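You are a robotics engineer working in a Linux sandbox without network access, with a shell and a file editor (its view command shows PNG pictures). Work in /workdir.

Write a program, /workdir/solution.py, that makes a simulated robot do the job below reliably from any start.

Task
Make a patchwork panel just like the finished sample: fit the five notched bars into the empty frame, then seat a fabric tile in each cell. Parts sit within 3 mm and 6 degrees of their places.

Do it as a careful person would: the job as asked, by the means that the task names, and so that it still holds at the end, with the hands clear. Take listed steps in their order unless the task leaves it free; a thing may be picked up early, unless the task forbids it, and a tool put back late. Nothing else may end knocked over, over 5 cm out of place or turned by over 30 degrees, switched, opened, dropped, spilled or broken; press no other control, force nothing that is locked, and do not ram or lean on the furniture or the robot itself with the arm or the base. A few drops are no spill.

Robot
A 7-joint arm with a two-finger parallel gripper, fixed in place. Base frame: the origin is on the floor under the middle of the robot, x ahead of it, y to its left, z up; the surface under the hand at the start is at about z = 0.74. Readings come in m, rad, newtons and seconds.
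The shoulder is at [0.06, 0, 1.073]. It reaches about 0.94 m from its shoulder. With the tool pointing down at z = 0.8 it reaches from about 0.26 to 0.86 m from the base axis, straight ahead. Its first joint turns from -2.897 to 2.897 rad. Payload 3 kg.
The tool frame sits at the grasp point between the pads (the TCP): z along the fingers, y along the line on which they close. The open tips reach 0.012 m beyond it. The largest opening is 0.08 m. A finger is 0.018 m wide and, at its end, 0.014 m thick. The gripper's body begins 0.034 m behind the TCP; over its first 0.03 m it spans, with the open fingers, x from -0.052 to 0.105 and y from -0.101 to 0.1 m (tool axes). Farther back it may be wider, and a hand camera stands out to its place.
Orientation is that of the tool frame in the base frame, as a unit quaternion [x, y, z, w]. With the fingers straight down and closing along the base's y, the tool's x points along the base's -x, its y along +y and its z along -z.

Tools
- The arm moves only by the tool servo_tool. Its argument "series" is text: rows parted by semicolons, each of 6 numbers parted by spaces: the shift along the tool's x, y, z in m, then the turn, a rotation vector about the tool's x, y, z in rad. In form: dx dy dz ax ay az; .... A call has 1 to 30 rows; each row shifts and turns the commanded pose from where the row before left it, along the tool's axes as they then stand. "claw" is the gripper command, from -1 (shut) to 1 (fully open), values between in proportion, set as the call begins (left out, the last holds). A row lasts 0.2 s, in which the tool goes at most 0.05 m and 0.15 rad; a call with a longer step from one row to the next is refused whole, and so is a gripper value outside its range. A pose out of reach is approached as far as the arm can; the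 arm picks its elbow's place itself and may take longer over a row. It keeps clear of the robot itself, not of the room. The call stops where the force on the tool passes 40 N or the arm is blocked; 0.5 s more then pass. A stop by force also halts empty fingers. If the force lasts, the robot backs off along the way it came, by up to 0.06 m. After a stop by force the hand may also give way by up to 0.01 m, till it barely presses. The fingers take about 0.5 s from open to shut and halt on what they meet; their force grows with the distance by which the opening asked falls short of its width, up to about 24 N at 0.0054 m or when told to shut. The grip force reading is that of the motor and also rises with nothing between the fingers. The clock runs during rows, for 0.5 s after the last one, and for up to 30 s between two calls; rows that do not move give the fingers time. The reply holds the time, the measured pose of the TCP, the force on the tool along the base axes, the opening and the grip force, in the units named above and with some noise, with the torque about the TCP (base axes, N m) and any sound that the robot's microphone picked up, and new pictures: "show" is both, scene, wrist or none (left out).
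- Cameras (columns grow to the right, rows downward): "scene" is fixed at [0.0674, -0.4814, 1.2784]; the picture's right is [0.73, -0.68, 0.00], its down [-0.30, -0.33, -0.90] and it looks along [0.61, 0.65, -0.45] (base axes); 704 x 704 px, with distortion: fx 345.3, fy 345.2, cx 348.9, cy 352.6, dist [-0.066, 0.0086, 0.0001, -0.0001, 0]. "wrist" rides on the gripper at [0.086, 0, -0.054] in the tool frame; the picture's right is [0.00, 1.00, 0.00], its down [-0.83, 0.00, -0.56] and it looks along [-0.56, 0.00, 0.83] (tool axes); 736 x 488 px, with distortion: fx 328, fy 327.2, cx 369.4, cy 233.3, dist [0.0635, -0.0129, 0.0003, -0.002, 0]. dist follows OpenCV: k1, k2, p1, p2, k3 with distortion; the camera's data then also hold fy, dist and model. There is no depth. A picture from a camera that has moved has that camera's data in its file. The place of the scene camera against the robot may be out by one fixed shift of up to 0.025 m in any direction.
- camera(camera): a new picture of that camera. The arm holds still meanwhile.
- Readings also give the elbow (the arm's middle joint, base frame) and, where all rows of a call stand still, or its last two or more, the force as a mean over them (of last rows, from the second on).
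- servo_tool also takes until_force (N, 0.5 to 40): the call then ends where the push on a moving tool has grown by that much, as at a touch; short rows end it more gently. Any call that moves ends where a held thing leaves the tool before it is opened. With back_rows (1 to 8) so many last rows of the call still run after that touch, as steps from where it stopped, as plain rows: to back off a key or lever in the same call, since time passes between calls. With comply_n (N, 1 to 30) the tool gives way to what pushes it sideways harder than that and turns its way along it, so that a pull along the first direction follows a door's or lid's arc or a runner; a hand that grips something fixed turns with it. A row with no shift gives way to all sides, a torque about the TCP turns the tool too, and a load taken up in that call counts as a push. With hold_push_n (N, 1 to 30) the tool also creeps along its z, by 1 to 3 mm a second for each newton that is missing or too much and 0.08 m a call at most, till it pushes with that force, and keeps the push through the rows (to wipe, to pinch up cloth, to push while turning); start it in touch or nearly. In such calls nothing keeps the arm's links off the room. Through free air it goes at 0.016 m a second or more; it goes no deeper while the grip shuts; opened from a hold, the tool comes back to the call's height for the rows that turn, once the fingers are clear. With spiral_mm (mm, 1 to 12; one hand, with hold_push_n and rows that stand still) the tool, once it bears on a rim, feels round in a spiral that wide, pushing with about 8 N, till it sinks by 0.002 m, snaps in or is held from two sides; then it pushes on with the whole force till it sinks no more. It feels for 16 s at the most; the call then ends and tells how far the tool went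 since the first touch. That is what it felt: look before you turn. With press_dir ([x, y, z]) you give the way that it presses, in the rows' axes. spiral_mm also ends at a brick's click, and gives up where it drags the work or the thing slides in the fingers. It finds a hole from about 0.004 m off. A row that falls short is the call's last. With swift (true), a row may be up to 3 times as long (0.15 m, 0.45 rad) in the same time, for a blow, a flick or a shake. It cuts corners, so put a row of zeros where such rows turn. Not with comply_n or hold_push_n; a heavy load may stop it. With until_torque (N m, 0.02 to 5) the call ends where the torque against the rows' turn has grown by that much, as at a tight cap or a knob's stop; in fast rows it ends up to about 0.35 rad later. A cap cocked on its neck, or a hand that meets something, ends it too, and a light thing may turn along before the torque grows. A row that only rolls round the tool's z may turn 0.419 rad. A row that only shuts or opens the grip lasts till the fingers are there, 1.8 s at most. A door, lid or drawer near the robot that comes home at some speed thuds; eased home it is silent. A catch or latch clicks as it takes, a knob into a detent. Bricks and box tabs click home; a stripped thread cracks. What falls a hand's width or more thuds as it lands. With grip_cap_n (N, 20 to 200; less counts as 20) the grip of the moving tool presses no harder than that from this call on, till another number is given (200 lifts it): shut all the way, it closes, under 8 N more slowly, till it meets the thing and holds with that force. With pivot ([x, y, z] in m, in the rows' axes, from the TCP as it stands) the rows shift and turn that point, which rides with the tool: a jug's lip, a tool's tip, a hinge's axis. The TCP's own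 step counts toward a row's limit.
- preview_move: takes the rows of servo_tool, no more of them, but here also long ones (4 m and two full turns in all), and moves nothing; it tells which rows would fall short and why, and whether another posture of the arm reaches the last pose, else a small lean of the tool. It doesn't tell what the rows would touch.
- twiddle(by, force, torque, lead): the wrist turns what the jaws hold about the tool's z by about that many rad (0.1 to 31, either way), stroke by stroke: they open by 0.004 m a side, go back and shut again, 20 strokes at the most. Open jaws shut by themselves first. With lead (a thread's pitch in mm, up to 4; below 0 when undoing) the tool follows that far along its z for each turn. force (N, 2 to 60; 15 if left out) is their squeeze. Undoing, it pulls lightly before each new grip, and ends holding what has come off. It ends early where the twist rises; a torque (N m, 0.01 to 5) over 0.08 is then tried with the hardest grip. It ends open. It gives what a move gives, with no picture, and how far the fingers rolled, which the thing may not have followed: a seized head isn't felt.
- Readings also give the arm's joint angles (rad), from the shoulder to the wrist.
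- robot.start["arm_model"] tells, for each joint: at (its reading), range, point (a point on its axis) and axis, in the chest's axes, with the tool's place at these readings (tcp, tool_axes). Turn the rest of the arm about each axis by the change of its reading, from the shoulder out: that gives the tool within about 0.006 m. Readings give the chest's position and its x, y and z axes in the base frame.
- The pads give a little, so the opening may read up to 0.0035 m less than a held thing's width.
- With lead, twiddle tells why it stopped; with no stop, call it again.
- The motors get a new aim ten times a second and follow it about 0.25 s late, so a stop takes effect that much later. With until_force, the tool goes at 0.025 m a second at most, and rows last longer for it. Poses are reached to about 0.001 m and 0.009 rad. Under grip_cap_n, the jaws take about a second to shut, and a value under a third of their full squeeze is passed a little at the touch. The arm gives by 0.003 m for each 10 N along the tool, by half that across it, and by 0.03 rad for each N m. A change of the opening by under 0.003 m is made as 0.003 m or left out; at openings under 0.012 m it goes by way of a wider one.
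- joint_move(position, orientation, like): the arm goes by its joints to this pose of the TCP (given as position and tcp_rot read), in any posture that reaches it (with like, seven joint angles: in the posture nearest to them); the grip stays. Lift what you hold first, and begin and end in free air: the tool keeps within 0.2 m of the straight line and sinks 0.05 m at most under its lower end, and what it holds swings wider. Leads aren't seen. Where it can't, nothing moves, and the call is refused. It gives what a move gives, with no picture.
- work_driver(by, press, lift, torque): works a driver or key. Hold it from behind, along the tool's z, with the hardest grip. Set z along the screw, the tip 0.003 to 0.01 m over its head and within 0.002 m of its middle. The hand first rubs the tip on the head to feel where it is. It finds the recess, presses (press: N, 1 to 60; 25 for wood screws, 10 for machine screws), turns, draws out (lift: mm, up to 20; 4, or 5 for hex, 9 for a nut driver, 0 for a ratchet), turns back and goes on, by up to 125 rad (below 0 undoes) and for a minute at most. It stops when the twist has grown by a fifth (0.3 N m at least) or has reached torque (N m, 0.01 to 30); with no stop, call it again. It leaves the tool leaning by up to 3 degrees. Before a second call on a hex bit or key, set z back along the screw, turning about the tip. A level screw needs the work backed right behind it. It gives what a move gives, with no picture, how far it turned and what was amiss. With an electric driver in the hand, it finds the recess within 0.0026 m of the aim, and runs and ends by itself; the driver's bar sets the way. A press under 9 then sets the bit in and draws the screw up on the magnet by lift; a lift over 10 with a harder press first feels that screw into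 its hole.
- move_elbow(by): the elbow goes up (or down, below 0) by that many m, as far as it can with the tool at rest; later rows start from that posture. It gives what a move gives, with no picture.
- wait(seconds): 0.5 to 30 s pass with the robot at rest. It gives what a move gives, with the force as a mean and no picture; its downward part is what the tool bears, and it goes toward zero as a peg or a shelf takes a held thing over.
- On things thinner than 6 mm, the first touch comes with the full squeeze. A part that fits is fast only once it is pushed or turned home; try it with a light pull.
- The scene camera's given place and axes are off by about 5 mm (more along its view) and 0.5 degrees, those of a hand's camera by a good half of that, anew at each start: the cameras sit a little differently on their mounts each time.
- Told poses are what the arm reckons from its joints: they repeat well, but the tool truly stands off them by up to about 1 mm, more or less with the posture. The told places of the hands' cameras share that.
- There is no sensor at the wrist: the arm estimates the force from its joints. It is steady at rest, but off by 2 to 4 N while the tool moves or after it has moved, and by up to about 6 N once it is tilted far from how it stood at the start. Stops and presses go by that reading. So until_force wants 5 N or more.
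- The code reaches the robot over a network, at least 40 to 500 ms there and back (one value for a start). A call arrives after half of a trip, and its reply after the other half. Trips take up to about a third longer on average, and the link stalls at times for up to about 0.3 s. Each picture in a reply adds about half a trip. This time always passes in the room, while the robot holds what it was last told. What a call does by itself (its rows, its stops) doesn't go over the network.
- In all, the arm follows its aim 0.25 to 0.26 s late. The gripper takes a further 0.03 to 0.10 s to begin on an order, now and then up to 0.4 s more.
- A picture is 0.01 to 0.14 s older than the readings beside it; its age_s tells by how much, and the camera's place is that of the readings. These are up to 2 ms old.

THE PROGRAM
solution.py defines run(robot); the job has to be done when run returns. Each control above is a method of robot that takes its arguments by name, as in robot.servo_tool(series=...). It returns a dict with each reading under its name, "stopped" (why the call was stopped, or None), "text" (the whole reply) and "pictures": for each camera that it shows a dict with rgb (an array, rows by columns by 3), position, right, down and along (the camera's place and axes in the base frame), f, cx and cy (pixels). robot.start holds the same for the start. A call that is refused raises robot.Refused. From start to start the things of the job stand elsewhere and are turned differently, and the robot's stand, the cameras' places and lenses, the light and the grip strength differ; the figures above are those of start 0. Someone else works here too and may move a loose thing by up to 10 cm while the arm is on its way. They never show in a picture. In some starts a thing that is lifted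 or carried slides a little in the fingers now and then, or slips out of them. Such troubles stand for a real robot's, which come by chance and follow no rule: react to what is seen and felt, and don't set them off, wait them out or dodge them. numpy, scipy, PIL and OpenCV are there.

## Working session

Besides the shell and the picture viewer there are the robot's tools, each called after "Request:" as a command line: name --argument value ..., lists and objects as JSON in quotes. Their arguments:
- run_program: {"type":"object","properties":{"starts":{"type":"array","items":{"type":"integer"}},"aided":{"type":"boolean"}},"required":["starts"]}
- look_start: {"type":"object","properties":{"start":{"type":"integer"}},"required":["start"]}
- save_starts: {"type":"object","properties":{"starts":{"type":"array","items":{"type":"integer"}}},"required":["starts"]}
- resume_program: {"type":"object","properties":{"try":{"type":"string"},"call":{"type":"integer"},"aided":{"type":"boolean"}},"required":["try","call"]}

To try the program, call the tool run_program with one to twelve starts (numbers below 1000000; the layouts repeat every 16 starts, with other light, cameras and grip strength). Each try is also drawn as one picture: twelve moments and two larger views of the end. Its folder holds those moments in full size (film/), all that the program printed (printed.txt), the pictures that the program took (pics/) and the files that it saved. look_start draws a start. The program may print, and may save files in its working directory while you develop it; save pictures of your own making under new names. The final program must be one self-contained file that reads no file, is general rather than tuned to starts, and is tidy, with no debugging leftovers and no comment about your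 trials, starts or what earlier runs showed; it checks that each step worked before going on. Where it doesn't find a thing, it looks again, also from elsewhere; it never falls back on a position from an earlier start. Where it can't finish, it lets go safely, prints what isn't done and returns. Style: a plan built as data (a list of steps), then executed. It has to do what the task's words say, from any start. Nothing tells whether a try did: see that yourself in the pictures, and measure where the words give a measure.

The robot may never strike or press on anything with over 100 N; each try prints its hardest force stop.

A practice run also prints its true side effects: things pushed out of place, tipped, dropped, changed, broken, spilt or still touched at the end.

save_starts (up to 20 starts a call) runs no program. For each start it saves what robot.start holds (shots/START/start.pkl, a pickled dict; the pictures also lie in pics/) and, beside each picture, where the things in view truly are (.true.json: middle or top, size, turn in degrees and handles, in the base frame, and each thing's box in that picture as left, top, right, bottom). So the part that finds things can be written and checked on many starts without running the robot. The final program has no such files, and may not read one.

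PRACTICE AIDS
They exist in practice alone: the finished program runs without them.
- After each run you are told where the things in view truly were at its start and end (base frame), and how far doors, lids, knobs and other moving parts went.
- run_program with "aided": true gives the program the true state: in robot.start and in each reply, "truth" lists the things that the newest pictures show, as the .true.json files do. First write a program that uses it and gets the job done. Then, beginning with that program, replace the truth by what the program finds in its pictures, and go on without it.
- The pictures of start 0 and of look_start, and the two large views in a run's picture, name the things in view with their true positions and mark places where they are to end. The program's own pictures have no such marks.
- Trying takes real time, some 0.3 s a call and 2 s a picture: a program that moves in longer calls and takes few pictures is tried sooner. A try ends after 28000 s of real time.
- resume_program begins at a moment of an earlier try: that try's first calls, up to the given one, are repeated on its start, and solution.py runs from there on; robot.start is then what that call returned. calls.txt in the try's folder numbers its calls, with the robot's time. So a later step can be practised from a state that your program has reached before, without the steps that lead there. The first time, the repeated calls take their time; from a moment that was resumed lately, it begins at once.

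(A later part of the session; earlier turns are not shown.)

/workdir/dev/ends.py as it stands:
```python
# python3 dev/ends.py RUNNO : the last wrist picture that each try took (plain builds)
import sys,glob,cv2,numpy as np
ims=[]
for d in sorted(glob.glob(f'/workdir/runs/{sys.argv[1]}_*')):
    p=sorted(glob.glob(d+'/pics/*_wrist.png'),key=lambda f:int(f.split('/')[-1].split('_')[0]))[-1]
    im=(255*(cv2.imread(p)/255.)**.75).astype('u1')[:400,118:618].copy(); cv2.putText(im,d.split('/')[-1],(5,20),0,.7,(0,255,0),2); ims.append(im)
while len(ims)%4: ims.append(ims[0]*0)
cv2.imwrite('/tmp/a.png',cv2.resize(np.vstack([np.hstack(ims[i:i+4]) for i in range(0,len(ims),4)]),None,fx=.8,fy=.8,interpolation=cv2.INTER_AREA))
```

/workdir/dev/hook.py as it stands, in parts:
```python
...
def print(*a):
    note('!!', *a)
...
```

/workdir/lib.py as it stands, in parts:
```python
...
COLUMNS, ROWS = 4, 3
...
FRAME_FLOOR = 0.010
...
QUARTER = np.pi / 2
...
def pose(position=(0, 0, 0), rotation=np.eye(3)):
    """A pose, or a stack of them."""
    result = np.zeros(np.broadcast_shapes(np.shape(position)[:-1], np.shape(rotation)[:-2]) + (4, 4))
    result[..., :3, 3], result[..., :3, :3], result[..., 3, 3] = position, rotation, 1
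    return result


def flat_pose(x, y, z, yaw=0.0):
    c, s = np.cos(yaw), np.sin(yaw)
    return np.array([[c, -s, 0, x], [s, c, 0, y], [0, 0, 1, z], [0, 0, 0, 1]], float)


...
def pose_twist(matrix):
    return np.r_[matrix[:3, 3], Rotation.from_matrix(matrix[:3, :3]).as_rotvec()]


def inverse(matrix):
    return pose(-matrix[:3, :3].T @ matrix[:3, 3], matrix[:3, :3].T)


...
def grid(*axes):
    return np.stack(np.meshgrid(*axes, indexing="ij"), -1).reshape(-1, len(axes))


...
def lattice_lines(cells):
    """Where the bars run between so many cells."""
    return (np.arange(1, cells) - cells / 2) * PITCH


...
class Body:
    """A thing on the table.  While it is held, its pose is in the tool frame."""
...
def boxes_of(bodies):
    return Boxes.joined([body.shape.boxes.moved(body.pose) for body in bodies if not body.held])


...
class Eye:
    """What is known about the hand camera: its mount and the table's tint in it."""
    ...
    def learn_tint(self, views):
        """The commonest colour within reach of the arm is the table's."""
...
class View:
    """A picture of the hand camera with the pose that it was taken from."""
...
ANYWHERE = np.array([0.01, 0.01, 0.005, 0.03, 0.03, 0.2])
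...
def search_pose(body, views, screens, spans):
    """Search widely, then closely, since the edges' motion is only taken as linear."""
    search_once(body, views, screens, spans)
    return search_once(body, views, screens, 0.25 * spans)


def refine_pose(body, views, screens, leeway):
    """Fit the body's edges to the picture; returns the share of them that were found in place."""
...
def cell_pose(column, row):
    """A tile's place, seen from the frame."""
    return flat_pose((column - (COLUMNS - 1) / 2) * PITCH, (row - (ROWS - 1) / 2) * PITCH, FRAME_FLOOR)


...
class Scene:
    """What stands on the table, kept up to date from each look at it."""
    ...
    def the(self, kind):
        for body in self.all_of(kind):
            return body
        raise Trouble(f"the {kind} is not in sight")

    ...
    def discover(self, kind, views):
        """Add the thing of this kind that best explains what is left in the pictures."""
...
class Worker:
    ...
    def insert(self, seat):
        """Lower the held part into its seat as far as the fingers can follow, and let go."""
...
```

View /tmp/a.png

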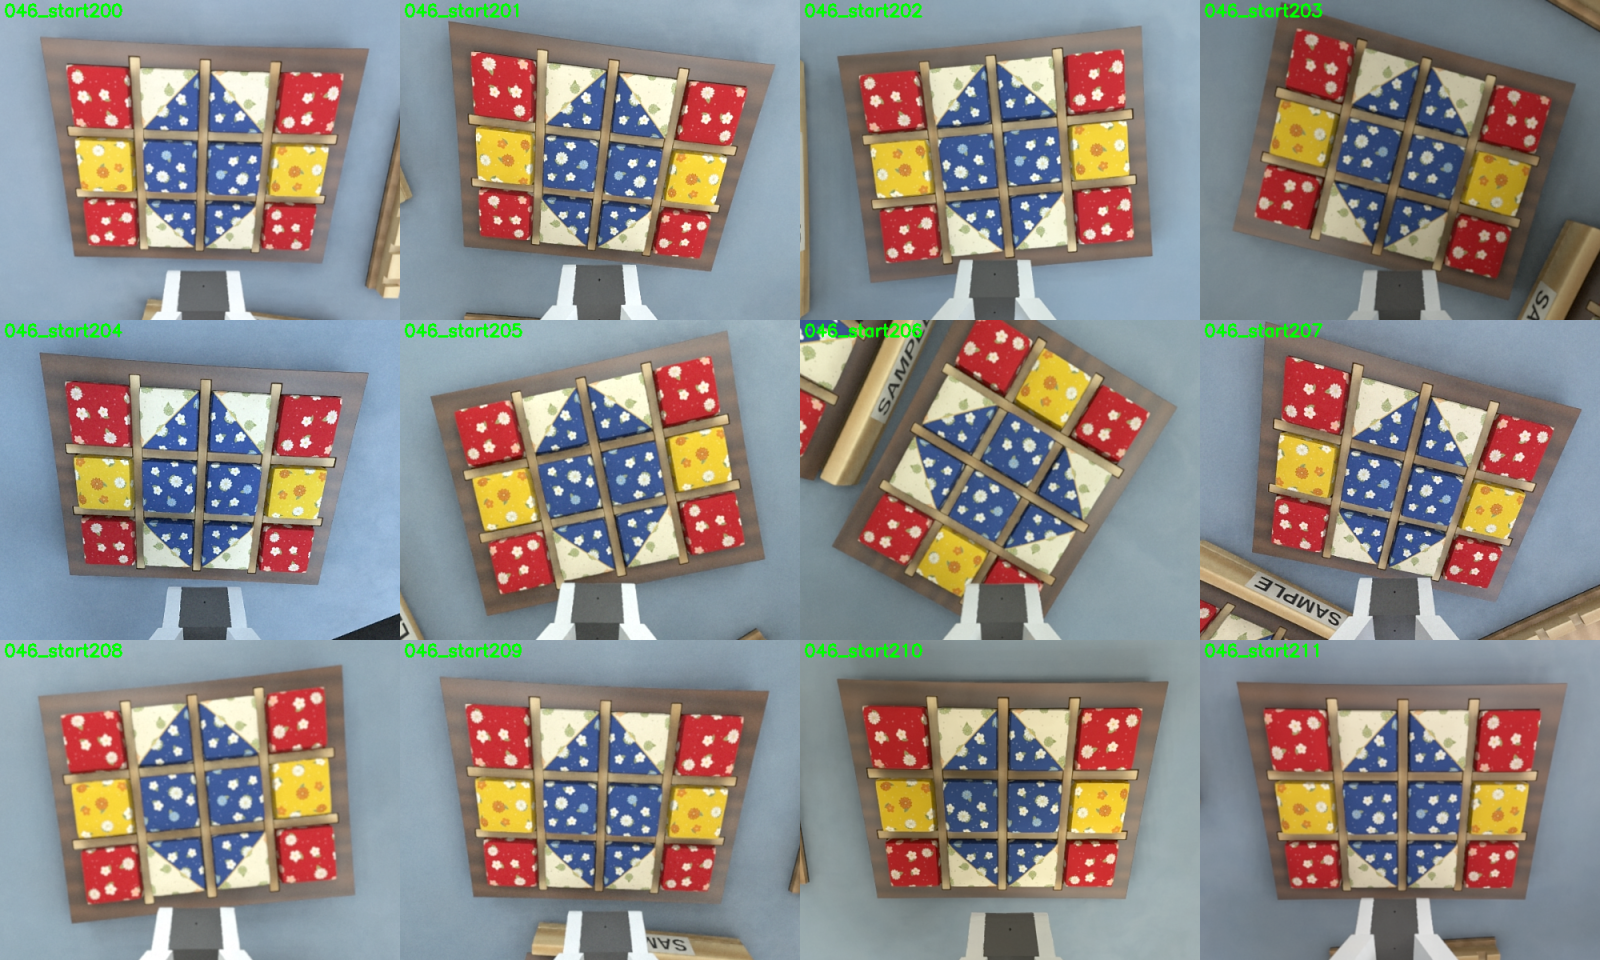

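View /workdir/runs/046_start208/film.png

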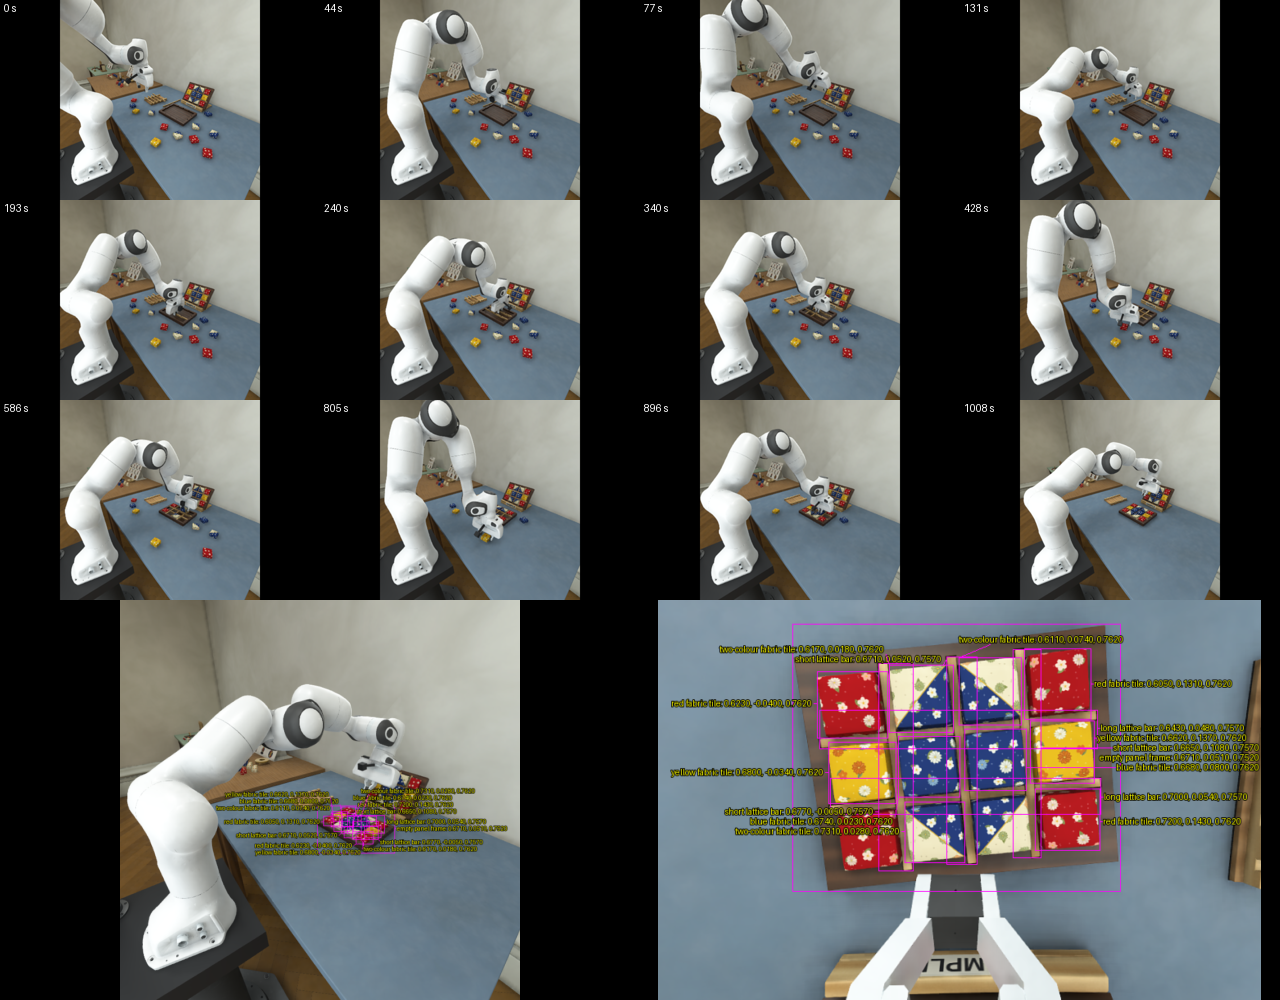

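```bash
cd /workdir && cat runs/046_start200/pics/682_wrist.json | tr -d '\n ' | cut -c1-500; echo; cat > dev/meas.py <<'E'
# python3 dev/meas.py RUNNO : offsets of every part from its seat, in the last wrist picture
import sys,glob,json; sys.path.insert(0,'/workdir')
from lib import *
import lib
def load(p):
    j=json.load(open(p[:-4]+'.json')); j['rgb']=cv2.imread(p)[...,::-1]; j.setdefault('f',j.get('fx')); return j
def view(p):
    j=load(p); mount=np.eye(4); mount[:3,3]=(0.086,0,-0.054); mount[:3,:3]=Rotation.from_matrix(np.array([[0,1,0],[-.83,0,-.56],[-.56,0,.83]]).T).as_matrix()
    e=Eye.__new__(Eye); e.told_mount=mount; e.mount=mount; e.tint=np.zeros(2)
    return View(dict(pictures=dict(wrist=j),gripper_width=0.0),e)
def pics(d): return sorted(glob.glob(d+'/pics/*_wrist.png'),key=lambda f:int(f.split('/')[-1].split('_')[0]))
if __name__=='__main__':
  for d in sorted(glob.glob(f'/workdir/runs/{sys.argv[1]}_*')):
    P=pics(d); v=view(P[-1]); v.eye.learn_tint([view(p) for p in P[1:9]])
    s=Scene(); assert s.discover('frame',[v]); f=s.the('frame')
    seats=[('long',flat_pose(0,y,FRAME_FLOOR)) for y in lattice_lines(ROWS)]+[('short',flat_pose(x,0,FRAME_FLOOR,QUARTER)) for x in lattice_lines(COLUMNS)]+[('red',cell_pose(*c)) for c in grid(range(4),range(3))]
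    for _ in range(3):
        B=[Body(k,f.pose@m) for k,m in seats]; search_pose(f,[v],boxes_of(B),np.array([.004,.004,.004,0,0,.02])); sh=refine_pose(f,[v],boxes_of(B),ANYWHERE)
    B=[Body(k,f.pose@m) for k,m in seats]; R=[]
    for b in B:
        t=Body(b.kind,b.pose); q=refine_pose(t,[v],boxes_of([f]+[o for o in B if o is not b]),np.array([.003,.003,.003,.02,.02,.1]))
        e=pose_twist(inverse(b.pose@b.middle)@t.pose@t.middle); R.append((np.linalg.norm(e[:3])*1000,np.degrees(np.linalg.norm(e[3:])),q))
    R=np.array(R); print(d[-8:],'frame',round(sh,2),'bars mm/deg',R[:5,:2].max(0).round(1),'tiles',R[5:,:2].max(0).round(1),'least share',R[:,2].min().round(2))
E
python3 dev/meas.py 046
```

```text
{"position":[0.5744,-0.0585,0.9996],"right":[-0.0052,1.0,0.0013],"down":[0.9432,0.0044,0.332],"along":[0.332,0.003,-0.9433],"f":328.0,"cx":369.4,"cy":233.3,"fy":327.2,"dist":[0.0635,-0.0129,0.0003,-0.002,0],"model":"radial","age_s":0.043}

start200 frame 0.85 bars mm/deg [0.9 0.6] tiles [2.3 0.8] least share 0.81
start201 frame 0.79 bars mm/deg [0.7 0.4] tiles [2.  0.6] least share 0.82
start202 frame 0.77 bars mm/deg [0.8 0.6] tiles [2.8 0.7] least share 0.8
start203 frame 0.78 bars mm/deg [0.7 0.5] tiles [2.7 1. ] least share 0.76
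start204 frame 0.79 bars mm/deg [1.1 0.5] tiles [2.3 1.6] least share 0.72
start205 frame 0.77 bars mm/deg [0.9 0.4] tiles [3.1 0.6] least share 0.85
start206 frame 0.72 bars mm/deg [1.3 0.5] tiles [2.7 0.4] least share 0.0
start207 frame 0.79 bars mm/deg [0.9 0.4] tiles [1.7 0.3] least share 0.74
start208 frame 0.77 bars mm/deg [0.9 0.7] tiles [2.6 0.6] least share 0.73
start209 frame 0.85 bars mm/deg [0.7 0.4] tiles [2.1 1.3] least share 0.79
start210 frame 0.81 bars mm/deg [0.9 0.3] tiles [1.4 0.7] least share 0.78Traceback (most recent call last):
  File "/workdir/dev/meas.py", line 15, in <module>
    s=Scene(); assert s.discover('frame',[v]); f=s.the('frame')
                      ~~~~~~~~~~^^^^^^^^^^^^^
AssertionError
```

```bash
cd /workdir && cat > /tmp/sc.py <<'E'
import sys,json; sys.path.insert(0,'/workdir/dev')
from meas import *
for r in ('046_start200','046_start202'):
    P=pics('/workdir/runs/'+r); X=np.array([json.load(open(p[:-4]+'.json'))['position'] for p in P])
    for i in range(len(P)-4):
        if np.allclose(np.linalg.norm(X[i+1:i+5]-X[i],axis=1),.035,atol=.003): print(r,i,[p.split('/')[-1][:3] for p in P[i-3:i+1]],X[i-1].round(3),X[i].round(3))
E
python3 /tmp/sc.py
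```

```text
046_start200 23 ['092', '099', '106', '117'] [0.477 0.265 0.907] [0.488 0.278 0.969]
046_start200 105 ['472', '474', '486', '495'] [ 0.598 -0.307  0.872] [ 0.591 -0.341  0.968]
046_start202 68 ['347', '349', '361', '369'] [ 0.343 -0.345  0.874] [ 0.322 -0.308  0.966]
046_start202 75 ['378', '381', '388', '392'] [ 0.261 -0.327  0.863] [ 0.314 -0.29   0.967]
```

```bash
cd /workdir && python3 - <<'E'
import cv2,numpy as np,glob
L=[('200','472'),('200','474'),('200','486'),('200','495'),('202','347'),('202','349'),('202','361'),('202','369')]
ims=[]
for r,n in L:
    im=(255*(cv2.imread(f'runs/046_start{r}/pics/{n}_wrist.png')/255.)**.75).astype('u1'); cv2.putText(im,f'{r} {n}',(5,30),0,1,(0,255,0),2); ims.append(im)
cv2.imwrite('/tmp/a.png',cv2.resize(np.vstack([np.hstack(ims[:4]),np.hstack(ims[4:])]),None,fx=.55,fy=.55,interpolation=cv2.INTER_AREA))
E
```

```text
(no output)
```

View /tmp/a.png

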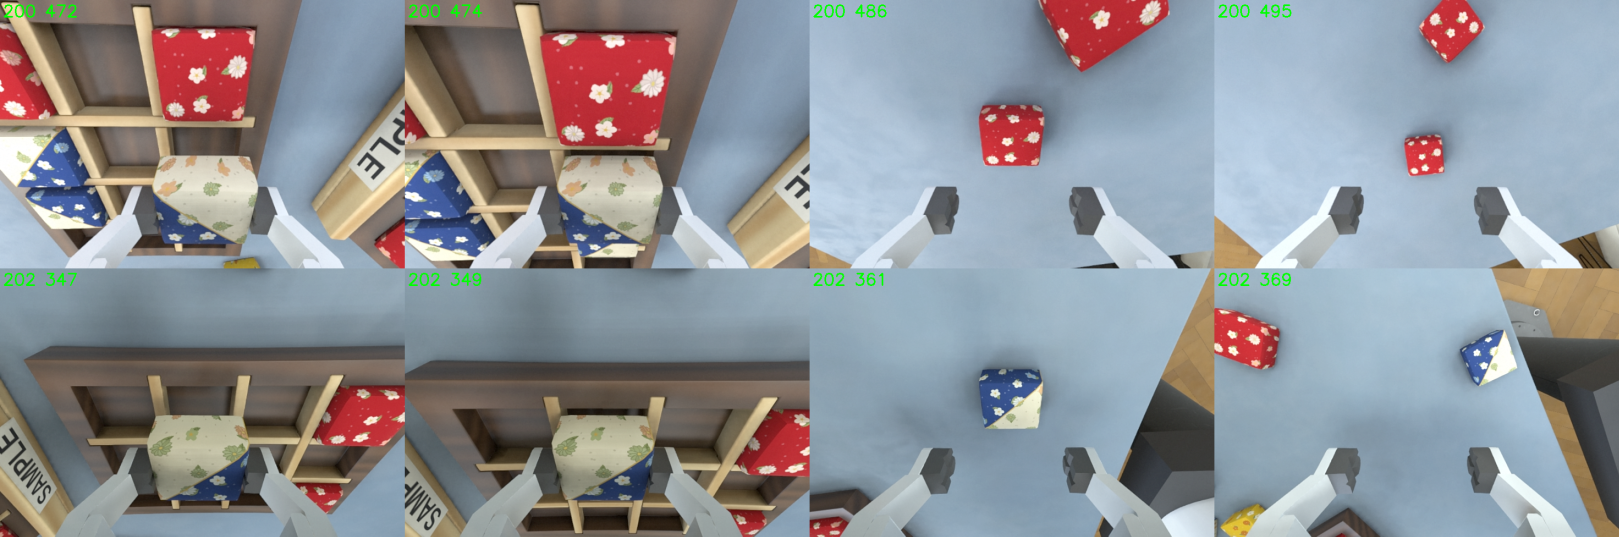

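Request:
run_program --starts '[212,213,214,215,316,317,318,319,320,321,322,323]'

```text
start 212: the program ran to its end; ended at 993 s after 589 calls; force stops 0; side effects: none; picture: runs/047_start212/film.png
truly, at the start (base frame, m): empty panel frame middle [0.66, 0.02, 0.752], turned -90.0 degrees; long lattice bar middle [0.795, 0.319, 0.762], turned -98.0 degrees; long lattice bar middle [0.86, 0.335, 0.747], turned 63.0 degrees; short lattice bar middle [0.715, 0.33, 0.762], turned -98.0 degrees; short lattice bar middle [0.676, 0.336, 0.762], turned -98.0 degrees; short lattice bar middle [0.636, 0.341, 0.762], turned -98.0 degrees; red fabric tile middle [0.362, -0.209, 0.752], turned -74.0 degrees; two-colour fabric tile middle [0.819, -0.421, 0.752], turned 26.0 degrees; two-colour fabric tile middle [0.657, -0.346, 0.752], turned -5.0 degrees; red fabric tile middle [0.544, -0.367, 0.752], turned -160.0 degrees; yellow fabric tile middle [0.421, 0.236, 0.752], turned -83.0 degrees; blue fabric tile middle [0.49, 0.011, 0.752], turned -77.0 degrees; blue fabric tile middle [0.574, 0.512, 0.752], turned -82.0 degrees; yellow fabric tile middle [0.441, -0.151, 0.752], turned -30.0 degrees; red fabric tile middle [0.62, -0.157, 0.752], turned -48.0 degrees; two-colour fabric tile middle [0.643, -0.26, 0.752], turned 128.0 degrees
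truly, at the end (base frame, m): 
gathering far parts: the arm was stopped: stopped in row 13: the held thing left the tool; the commanded pose is now the measured one
red tile in row 3, column 4: no such part is in sight
blue tile in row 2, column 2: the arm was stopped: stopped in row 6: the held thing left the tool; the commanded pose is now the measured one
The panel is finished.

start 213: the program ran to its end; ended at 1025 s after 512 calls; force stops 0; side effects: none; picture: runs/047_start213/film.png
truly, at the start (base frame, m): empty panel frame middle [0.664, 0.088, 0.752], turned -96.0 degrees; long lattice bar middle [0.817, 0.423, 0.747], turned 100.0 degrees; long lattice bar middle [0.697, 0.356, 0.762], turned -116.0 degrees; short lattice bar middle [0.661, 0.374, 0.762], turned -116.0 degrees; short lattice bar middle [0.625, 0.392, 0.762], turned -116.0 degrees; short lattice bar middle [0.589, 0.41, 0.762], turned -116.0 degrees; red fabric tile middle [0.694, -0.194, 0.752], turned 1.0 degrees; two-colour fabric tile middle [0.843, -0.251, 0.752], turned 165.0 degrees; two-colour fabric tile middle [0.764, -0.128, 0.752], turned 6.0 degrees; red fabric tile middle [0.603, -0.303, 0.752], turned -107.0 degrees; yellow fabric tile middle [0.488, 0.407, 0.752], turned 70.0 degrees; blue fabric tile middle [0.669, -0.428, 0.752], turned 91.0 degrees; blue fabric tile middle [0.453, 0.049, 0.752], turned -85.0 degrees; yellow fabric tile middle [0.298, -0.22, 0.752], turned 159.0 degrees; red fabric tile middle [0.475, -0.098, 0.752], turned -156.0 degrees; two-colour fabric tile middle [0.456, -0.31, 0.752], turned 101.0 degrees
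truly, at the end (base frame, m): 
gathering far parts: the part is not where it was
The panel is finished.

start 214: the program ran to its end; ended at 1154 s after 558 calls; force stops 0; side effects: none; picture: runs/047_start214/film.png
truly, at the start (base frame, m): empty panel frame middle [0.566, 0.033, 0.752], turned 176.0 degrees; long lattice bar middle [0.859, 0.367, 0.747], turned -74.0 degrees; long lattice bar middle [0.758, 0.367, 0.762], turned -104.0 degrees; short lattice bar middle [0.719, 0.376, 0.762], turned -104.0 degrees; short lattice bar middle [0.681, 0.386, 0.762], turned -104.0 degrees; short lattice bar middle [0.642, 0.396, 0.762], turned -104.0 degrees; red fabric tile middle [0.487, -0.262, 0.752], turned -138.0 degrees; two-colour fabric tile middle [0.661, -0.142, 0.752], turned -81.0 degrees; two-colour fabric tile middle [0.573, -0.326, 0.752], turned -147.0 degrees; red fabric tile middle [0.671, -0.382, 0.752], turned -2.0 degrees; yellow fabric tile middle [0.77, 0.085, 0.752], turned -123.0 degrees; blue fabric tile middle [0.846, -0.208, 0.752], turned -7.0 degrees; blue fabric tile middle [0.68, 0.542, 0.752], turned 25.0 degrees; yellow fabric tile middle [0.7, -0.298, 0.752], turned -95.0 degrees; red fabric tile middle [0.504, -0.15, 0.752], turned -98.0 degrees; two-colour fabric tile middle [0.682, -0.216, 0.752], turned -69.0 degrees
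truly, at the end (base frame, m): 
gathering far parts: the fingers did not close on the part
gathering far parts: there is no room for the fingers
The panel is finished.

start 215: the program ran to its end; ended at 905 s after 530 calls; force stops 0; side effects: none; picture: runs/047_start215/film.png
truly, at the start (base frame, m): empty panel frame middle [0.634, 0.091, 0.752], turned 90.0 degrees; long lattice bar middle [0.809, 0.472, 0.747], turned 91.0 degrees; long lattice bar middle [0.697, 0.436, 0.762], turned -115.0 degrees; short lattice bar middle [0.661, 0.452, 0.762], turned -115.0 degrees; short lattice bar middle [0.624, 0.469, 0.762], turned -115.0 degrees; short lattice bar middle [0.588, 0.486, 0.762], turned -115.0 degrees; red fabric tile middle [0.434, 0.013, 0.752], turned 178.0 degrees; two-colour fabric tile middle [0.675, -0.108, 0.752], turned 164.0 degrees; two-colour fabric tile middle [0.438, 0.145, 0.752], turned 90.0 degrees; red fabric tile middle [0.789, -0.084, 0.752], turned 17.0 degrees; yellow fabric tile middle [0.316, 0.315, 0.752], turned -99.0 degrees; blue fabric tile middle [0.571, -0.128, 0.752], turned -28.0 degrees; blue fabric tile middle [0.87, 0.255, 0.752], turned 103.0 degrees; yellow fabric tile middle [0.601, -0.242, 0.752], turned 26.0 degrees; red fabric tile middle [0.343, -0.202, 0.752], turned -144.0 degrees; two-colour fabric tile middle [0.459, -0.255, 0.752], turned 41.0 degrees
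truly, at the end (base frame, m): 
The panel is finished.

start 316: the program ran to its end; ended at 1001 s after 568 calls; force stops 0; side effects: none; picture: runs/047_start316/film.png
truly, at the start (base frame, m): empty panel frame middle [0.477, 0.027, 0.752], turned 57.0 degrees; long lattice bar middle [0.765, 0.326, 0.762], turned -84.0 degrees; long lattice bar middle [0.725, 0.322, 0.762], turned -84.0 degrees; short lattice bar middle [0.686, 0.318, 0.762], turned -84.0 degrees; short lattice bar middle [0.646, 0.313, 0.762], turned -84.0 degrees; short lattice bar middle [0.606, 0.309, 0.762], turned -84.0 degrees; red fabric tile middle [0.685, -0.016, 0.752], turned 153.0 degrees; two-colour fabric tile middle [0.671, -0.352, 0.752], turned 85.0 degrees; two-colour fabric tile middle [0.484, -0.183, 0.752], turned 61.0 degrees; red fabric tile middle [0.764, -0.437, 0.752], turned 151.0 degrees; yellow fabric tile middle [0.468, 0.28, 0.752], turned 77.0 degrees; blue fabric tile middle [0.377, -0.205, 0.752], turned 122.0 degrees; blue fabric tile middle [0.569, 0.471, 0.752], turned -86.0 degrees; yellow fabric tile middle [0.864, -0.26, 0.752], turned -128.0 degrees; red fabric tile middle [0.776, -0.137, 0.752], turned 6.0 degrees; two-colour fabric tile middle [0.472, -0.335, 0.752], turned 48.0 degrees
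truly, at the end (base frame, m): 
blue tile in row 2, column 2: the arm was stopped: stopped in row 9: the held thing left the tool; the commanded pose is now the measured one
The panel is finished.

start 317: the program ran to its end; ended at 916 s after 499 calls; force stops 0; side effects: none; picture: runs/047_start317/film.png
truly, at the start (base frame, m): empty panel frame middle [0.628, 0.029, 0.752], turned 162.0 degrees; long lattice bar middle [0.74, 0.322, 0.762], turned -85.0 degrees; long lattice bar middle [0.7, 0.318, 0.762], turned -85.0 degrees; short lattice bar middle [0.661, 0.315, 0.762], turned -85.0 degrees; short lattice bar middle [0.621, 0.312, 0.762], turned -85.0 degrees; short lattice bar middle [0.581, 0.308, 0.762], turned -85.0 degrees; red fabric tile middle [0.779, -0.232, 0.752], turned -57.0 degrees; two-colour fabric tile middle [0.664, -0.171, 0.752], turned -122.0 degrees; two-colour fabric tile middle [0.566, -0.206, 0.752], turned -96.0 degrees; red fabric tile middle [0.695, -0.297, 0.752], turned 122.0 degrees; yellow fabric tile middle [0.385, 0.383, 0.752], turned 32.0 degrees; blue fabric tile middle [0.693, -0.402, 0.752], turned -5.0 degrees; blue fabric tile middle [0.604, 0.48, 0.752], turned 116.0 degrees; yellow fabric tile middle [0.411, -0.354, 0.752], turned 98.0 degrees; red fabric tile middle [0.611, -0.352, 0.752], turned 54.0 degrees; two-colour fabric tile middle [0.615, -0.278, 0.752], turned -87.0 degrees
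truly, at the end (base frame, m): empty panel frame middle [0.628, 0.028, 0.752], turned 162.0 degrees; long lattice bar middle [0.637, 0.055, 0.757], turned -18.0 degrees; long lattice bar middle [0.619, 0.0, 0.757], turned -18.0 degrees; short lattice bar middle [0.682, 0.01, 0.757], turned -108.0 degrees; short lattice bar middle [0.628, 0.028, 0.757], turned -108.0 degrees; short lattice bar middle [0.573, 0.045, 0.757], turned -108.0 degrees; red fabric tile middle [0.727, 0.057, 0.762], turned -18.0 degrees; two-colour fabric tile middle [0.618, 0.091, 0.762], turned 72.0 degrees; two-colour fabric tile middle [0.673, 0.073, 0.762], turned -18.0 degrees; red fabric tile middle [0.692, -0.053, 0.762], turned 162.0 degrees; yellow fabric tile middle [0.71, 0.001, 0.762], turned 73.0 degrees; blue fabric tile middle [0.6, 0.037, 0.762], turned -18.0 degrees; blue fabric tile middle [0.655, 0.02, 0.762], turned 72.0 degrees; yellow fabric tile middle [0.547, 0.055, 0.762], turned 72.0 degrees; red fabric tile middle [0.563, 0.109, 0.762], turned 72.0 degrees; two-colour fabric tile middle [0.584, -0.018, 0.762], turned 162.0 degrees
The panel is finished.

start 318: the program ran to its end; ended at 1110 s after 561 calls; force stops 0; side effects: none; picture: runs/047_start318/film.png
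truly, at the start (base frame, m): empty panel frame middle [0.724, -0.065, 0.752], turned -90.0 degrees; long lattice bar middle [0.723, 0.239, 0.762], turned -86.0 degrees; long lattice bar middle [0.684, 0.236, 0.762], turned -86.0 degrees; short lattice bar middle [0.644, 0.233, 0.762], turned -86.0 degrees; short lattice bar middle [0.604, 0.23, 0.762], turned -86.0 degrees; short lattice bar middle [0.564, 0.227, 0.762], turned -86.0 degrees; red fabric tile middle [0.677, -0.302, 0.752], turned 26.0 degrees; two-colour fabric tile middle [0.819, -0.346, 0.752], turned -100.0 degrees; two-colour fabric tile middle [0.669, -0.455, 0.752], turned -90.0 degrees; red fabric tile middle [0.402, -0.191, 0.752], turned -174.0 degrees; yellow fabric tile middle [0.615, 0.371, 0.752], turned -26.0 degrees; blue fabric tile middle [0.57, -0.368, 0.752], turned -172.0 degrees; blue fabric tile middle [0.908, 0.106, 0.752], turned 92.0 degrees; yellow fabric tile middle [0.572, -0.499, 0.752], turned -170.0 degrees; red fabric tile middle [0.504, -0.156, 0.752], turned -110.0 degrees; two-colour fabric tile middle [0.487, -0.251, 0.752], turned 72.0 degrees
truly, at the end (base frame, m): 
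two-colour tile in row 3, column 3: the fingers did not close on the part
The panel is finished.

start 319: the program ran to its end; ended at 855 s after 540 calls; force stops 0; side effects: none; picture: runs/047_start319/film.png
truly, at the start (base frame, m): empty panel frame middle [0.739, 0.045, 0.752], turned -74.0 degrees; long lattice bar middle [0.597, 0.436, 0.747], turned -104.0 degrees; long lattice bar middle [0.577, 0.136, 0.747], turned 96.0 degrees; short lattice bar middle [0.842, 0.326, 0.762], turned -118.0 degrees; short lattice bar middle [0.806, 0.345, 0.762], turned -118.0 degrees; short lattice bar middle [0.771, 0.363, 0.762], turned -118.0 degrees; red fabric tile middle [0.557, -0.196, 0.752], turned 136.0 degrees; two-colour fabric tile middle [0.759, -0.162, 0.752], turned -101.0 degrees; two-colour fabric tile middle [0.412, -0.091, 0.752], turned 140.0 degrees; red fabric tile middle [0.548, -0.05, 0.752], turned -72.0 degrees; yellow fabric tile middle [0.396, 0.027, 0.752], turned 36.0 degrees; blue fabric tile middle [0.399, -0.232, 0.752], turned 79.0 degrees; blue fabric tile middle [0.508, 0.04, 0.752], turned 94.0 degrees; yellow fabric tile middle [0.721, -0.398, 0.752], turned -134.0 degrees; red fabric tile middle [0.603, -0.419, 0.752], turned -27.0 degrees; two-colour fabric tile middle [0.761, -0.296, 0.752], turned -12.0 degrees
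truly, at the end (base frame, m): empty panel frame middle [0.74, 0.045, 0.752], turned -74.0 degrees; long lattice bar middle [0.767, 0.053, 0.757], turned -74.0 degrees; long lattice bar middle [0.712, 0.037, 0.757], turned 106.0 degrees; short lattice bar middle [0.724, 0.1, 0.757], turned -164.0 degrees; short lattice bar middle [0.739, 0.045, 0.757], turned -164.0 degrees; short lattice bar middle [0.755, -0.01, 0.757], turned -164.0 degrees; red fabric tile middle [0.708, -0.053, 0.762], turned 106.0 degrees; two-colour fabric tile middle [0.677, 0.057, 0.762], turned 106.0 degrees; two-colour fabric tile middle [0.693, 0.002, 0.762], turned -164.0 degrees; red fabric tile middle [0.771, 0.143, 0.762], turned -74.0 degrees; yellow fabric tile middle [0.717, 0.128, 0.762], turned 16.0 degrees; blue fabric tile middle [0.747, 0.018, 0.762], turned 106.0 degrees; blue fabric tile middle [0.732, 0.073, 0.762], turned 107.0 degrees; yellow fabric tile middle [0.764, -0.037, 0.762], turned -164.0 degrees; red fabric tile middle [0.818, -0.022, 0.762], turned 16.0 degrees; two-colour fabric tile middle [0.786, 0.089, 0.762], turned 16.0 degrees
The panel is finished.

start 320: the program ran to its end; ended at 838 s after 510 calls; force stops 0; side effects: none; picture: runs/047_start320/film.png
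truly, at the start (base frame, m): empty panel frame middle [0.671, 0.051, 0.752], turned -84.0 degrees; long lattice bar middle [0.767, 0.216, 0.747], turned -1.0 degrees; long lattice bar middle [0.724, 0.381, 0.762], turned -92.0 degrees; short lattice bar middle [0.684, 0.383, 0.762], turned -92.0 degrees; short lattice bar middle [0.644, 0.384, 0.762], turned -92.0 degrees; short lattice bar middle [0.604, 0.386, 0.762], turned -92.0 degrees; red fabric tile middle [0.512, -0.323, 0.752], turned -147.0 degrees; two-colour fabric tile middle [0.483, -0.128, 0.752], turned 163.0 degrees; two-colour fabric tile middle [0.648, -0.149, 0.752], turned 127.0 degrees; red fabric tile middle [0.537, -0.215, 0.752], turned -29.0 degrees; yellow fabric tile middle [0.408, 0.3, 0.752], turned 22.0 degrees; blue fabric tile middle [0.865, -0.121, 0.752], turned -108.0 degrees; blue fabric tile middle [0.43, 0.406, 0.752], turned -1.0 degrees; yellow fabric tile middle [0.338, -0.086, 0.752], turned -165.0 degrees; red fabric tile middle [0.468, -0.012, 0.752], turned -57.0 degrees; two-colour fabric tile middle [0.503, 0.194, 0.752], turned 129.0 degrees
truly, at the end (base frame, m): 
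red tile in row 3, column 4: the arm was stopped: stopped in row 2: the held thing left the tool; the commanded pose is now the measured one
The panel is finished.

start 321: the program ran to its end; ended at 1157 s after 651 calls; force stops 0; side effects: none; picture: runs/047_start321/film.png
truly, at the start (base frame, m): empty panel frame middle [0.634, 0.037, 0.752], turned -92.0 degrees; long lattice bar middle [0.795, 0.339, 0.751], turned -149.0 degrees; long lattice bar middle [0.675, 0.32, 0.762], turned -90.0 degrees; short lattice bar middle [0.635, 0.319, 0.762], turned -90.0 degrees; short lattice bar middle [0.595, 0.319, 0.762], turned -90.0 degrees; short lattice bar middle [0.555, 0.319, 0.762], turned -90.0 degrees; red fabric tile middle [0.494, -0.374, 0.752], turned 96.0 degrees; two-colour fabric tile middle [0.701, -0.305, 0.752], turned 151.0 degrees; two-colour fabric tile middle [0.571, -0.258, 0.752], turned -146.0 degrees; red fabric tile middle [0.901, -0.164, 0.752], turned -8.0 degrees; yellow fabric tile middle [0.591, 0.45, 0.752], turned 97.0 degrees; blue fabric tile middle [0.474, -0.14, 0.752], turned 139.0 degrees; blue fabric tile middle [0.379, 0.241, 0.752], turned 96.0 degrees; yellow fabric tile middle [0.3, -0.135, 0.752], turned 95.0 degrees; red fabric tile middle [0.788, -0.108, 0.752], turned -13.0 degrees; two-colour fabric tile middle [0.723, -0.208, 0.752], turned 111.0 degrees
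truly, at the end (base frame, m): 
short bar 2: the part is not seated: it is 9 mm off in height
yellow tile in row 2, column 1: the arm was stopped: stopped in row 11: the held thing left the tool; the commanded pose is now the measured one
The panel is finished.

start 322: the program ran to its end; ended at 916 s after 569 calls; force stops 0; side effects: none; picture: runs/047_start322/film.png
truly, at the start (base frame, m): empty panel frame middle [0.71, 0.17, 0.752], turned -90.0 degrees; long lattice bar middle [0.608, 0.325, 0.747], turned 4.0 degrees; long lattice bar middle [0.566, 0.602, 0.747], turned -7.0 degrees; short lattice bar middle [0.723, 0.445, 0.762], turned -95.0 degrees; short lattice bar middle [0.683, 0.449, 0.762], turned -95.0 degrees; short lattice bar middle [0.644, 0.452, 0.762], turned -95.0 degrees; red fabric tile middle [0.648, -0.033, 0.752], turned -145.0 degrees; two-colour fabric tile middle [0.758, -0.135, 0.752], turned -109.0 degrees; two-colour fabric tile middle [0.611, -0.148, 0.752], turned -84.0 degrees; red fabric tile middle [0.871, -0.119, 0.752], turned -82.0 degrees; yellow fabric tile middle [0.542, 0.416, 0.752], turned 65.0 degrees; blue fabric tile middle [0.438, 0.056, 0.752], turned -168.0 degrees; blue fabric tile middle [0.545, 0.095, 0.752], turned -6.0 degrees; yellow fabric tile middle [0.589, -0.248, 0.752], turned 101.0 degrees; red fabric tile middle [0.778, -0.269, 0.752], turned 56.0 degrees; two-colour fabric tile middle [0.511, -0.074, 0.752], turned -91.0 degrees
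truly, at the end (base frame, m): 
long bar 1: there is no room for the fingers
The panel is finished.

start 323: the program ran to its end; ended at 846 s after 528 calls; force stops 0; side effects: none; picture: runs/047_start323/film.png
truly, at the start (base frame, m): empty panel frame middle [0.663, 0.109, 0.752], turned 0.0 degrees; long lattice bar middle [0.725, 0.366, 0.762], turned -85.0 degrees; long lattice bar middle [0.768, 0.378, 0.747], turned 104.0 degrees; short lattice bar middle [0.645, 0.36, 0.762], turned -85.0 degrees; short lattice bar middle [0.606, 0.357, 0.762], turned -85.0 degrees; short lattice bar middle [0.566, 0.353, 0.762], turned -85.0 degrees; red fabric tile middle [0.668, -0.099, 0.752], turned 33.0 degrees; two-colour fabric tile middle [0.469, -0.072, 0.752], turned 47.0 degrees; two-colour fabric tile middle [0.72, -0.18, 0.752], turned 161.0 degrees; red fabric tile middle [0.836, -0.221, 0.752], turned -159.0 degrees; yellow fabric tile middle [0.476, 0.196, 0.752], turned -105.0 degrees; blue fabric tile middle [0.799, -0.377, 0.752], turned 3.0 degrees; blue fabric tile middle [0.52, 0.526, 0.752], turned -24.0 degrees; yellow fabric tile middle [0.737, -0.29, 0.752], turned 174.0 degrees; red fabric tile middle [0.445, -0.247, 0.752], turned 70.0 degrees; two-colour fabric tile middle [0.555, -0.059, 0.752], turned -134.0 degrees
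truly, at the end (base frame, m): empty panel frame middle [0.663, 0.109, 0.752], turned 0.0 degrees; long lattice bar middle [0.664, 0.137, 0.757], turned 0.0 degrees; long lattice bar middle [0.663, 0.08, 0.757], turned 180.0 degrees; short lattice bar middle [0.721, 0.108, 0.757], turned -90.0 degrees; short lattice bar middle [0.663, 0.109, 0.757], turned -90.0 degrees; short lattice bar middle [0.606, 0.109, 0.757], turned -90.0 degrees; red fabric tile middle [0.749, 0.051, 0.762], turned 0.0 degrees; two-colour fabric tile middle [0.691, 0.051, 0.762], turned -91.0 degrees; two-colour fabric tile middle [0.635, 0.166, 0.762], turned 90.0 degrees; red fabric tile middle [0.749, 0.166, 0.762], turned 180.0 degrees; yellow fabric tile middle [0.578, 0.109, 0.762], turned 180.0 degrees; blue fabric tile middle [0.635, 0.109, 0.762], turned 0.0 degrees; blue fabric tile middle [0.692, 0.108, 0.762], turned -90.0 degrees; yellow fabric tile middle [0.749, 0.108, 0.762], turned -180.0 degrees; red fabric tile middle [0.577, 0.052, 0.762], turned 90.0 degrees; two-colour fabric tile middle [0.693, 0.166, 0.762], turned 0.0 degrees
The panel is finished.
```

```bash
cd /workdir && python3 dev/ends.py 047 && ls -la /tmp/a.png
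```

```text
-rw-r--r-- 1 agent agent 2263403 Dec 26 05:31 /tmp/a.png
```

View /tmp/a.png

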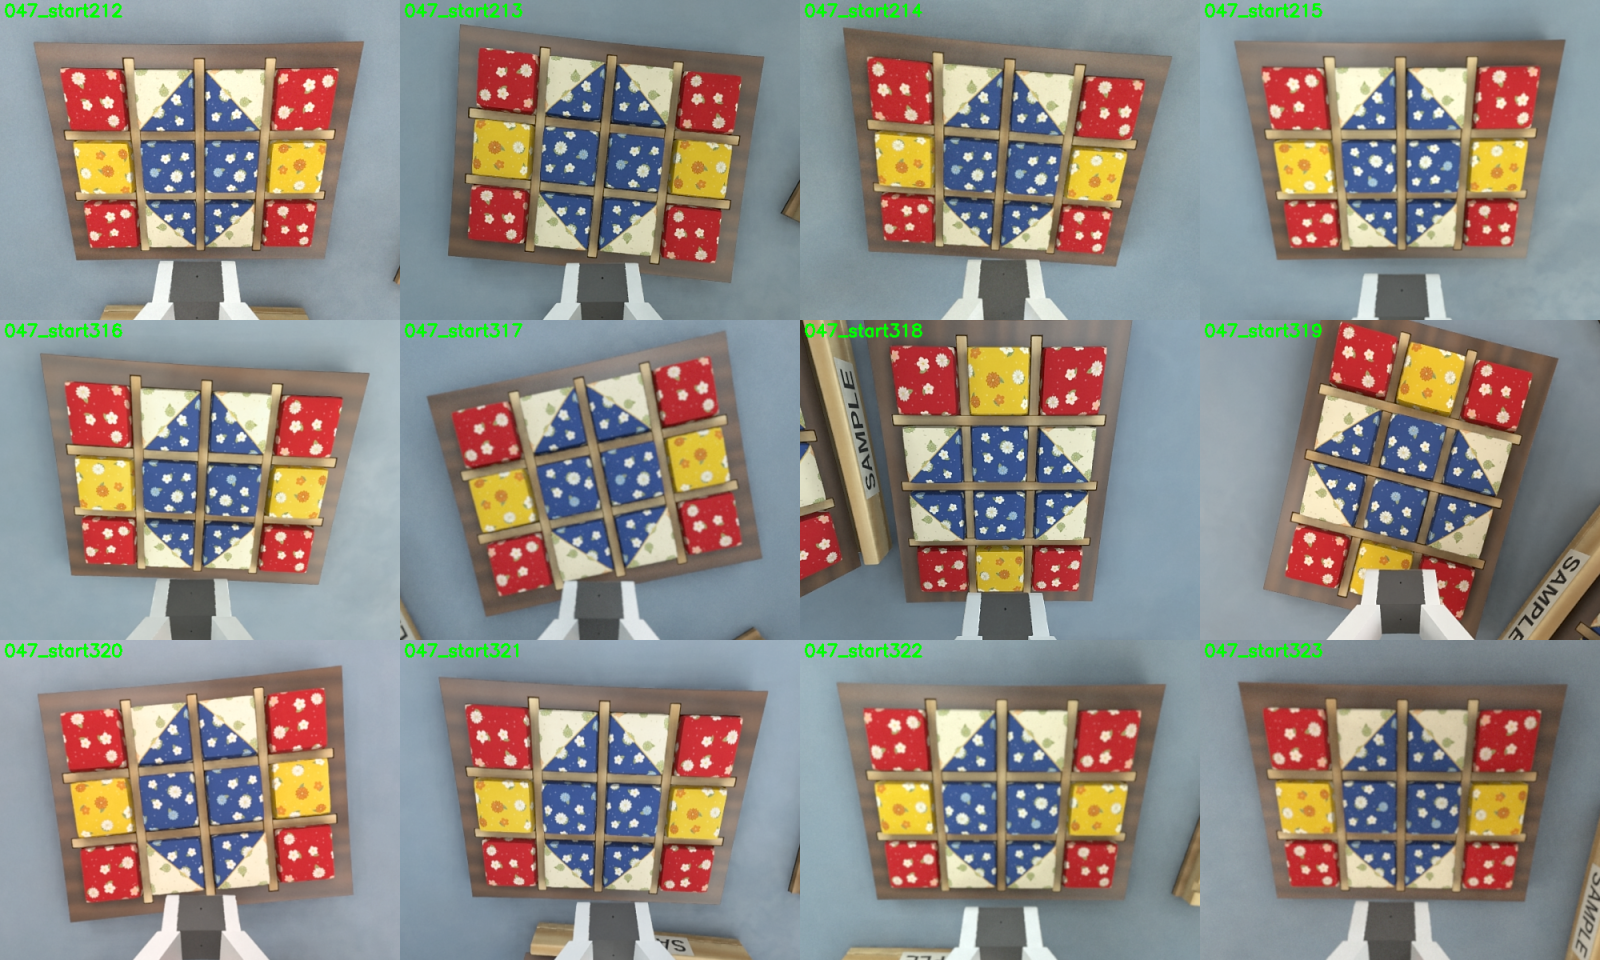

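```bash
cd /workdir && sed -i "s/('046_start200','046_start202')/sys.argv[1:]/" /tmp/sc.py && python3 /tmp/sc.py 047_start321 047_start214 047_start322 047_start212 047_start318; cat > dev/mont.py <<'E'
# python3 dev/mont.py RUN first count : wrist pictures of a plain run
import sys; sys.path.insert(0,'/workdir/dev')
from meas import *
ims=[]
for r,a,n in zip(*[iter(sys.argv[1:])]*3):
  for p in pics('/workdir/runs/'+r)[int(a):int(a)+int(n)]:
    im=(255*(cv2.imread(p)/255.)**.75).astype('u1'); cv2.putText(im,r[-3:]+' '+p.split('/')[-1][:3],(5,30),0,1,(0,255,0),2); ims.append(im)
while len(ims)%4: ims.append(ims[0]*0)
cv2.imwrite('/tmp/a.png',cv2.resize(np.vstack([np.hstack(ims[i:i+4]) for i in range(0,len(ims),4)]),None,fx=.52,fy=.52,interpolation=cv2.INTER_AREA))
E
```

```text
047_start321 20 ['065', '075', '079', '092'] [ 0.692 -0.178  0.892] [ 0.681 -0.2    0.967]
047_start321 57 ['231', '233', '235', '249'] [0.734 0.034 0.826] [0.689 0.034 0.963]
047_start321 65 ['261', '271', '273', '283'] [0.497 0.103 0.852] [0.403 0.11  0.967]
047_start321 122 ['564', '573', '580', '584'] [ 0.298 -0.176  0.863] [ 0.448 -0.09   0.968]
047_start214 24 ['102', '104', '115', '125'] [0.809 0.216 0.83 ] [0.84  0.361 0.969]
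047_start212 19 ['052', '063', '072', '077'] [0.8   0.211 0.823] [0.664 0.183 0.971]
047_start212 30 ['115', '122', '125', '135'] [0.407 0.028 0.861] [0.432 0.078 0.972]
047_start212 96 ['459', '461', '463', '475'] [0.603 0.02  0.84 ] [ 0.619 -0.1    0.972]
047_start212 119 ['550', '562', '570', '574'] [0.49 0.5  0.87] [0.557 0.432 0.972]
047_start318 76 ['337', '339', '352', '359'] [ 0.57  -0.28   0.873] [ 0.534 -0.279  0.974]
```

```bash
cd /workdir && python3 dev/mont.py 047_start321 50 8 047_start321 62 4 047_start214 23 2 047_start214 29 2 && ls -la /tmp/a.png
```

```text
-rw-r--r-- 1 agent agent 1987889 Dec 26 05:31 /tmp/a.png
```

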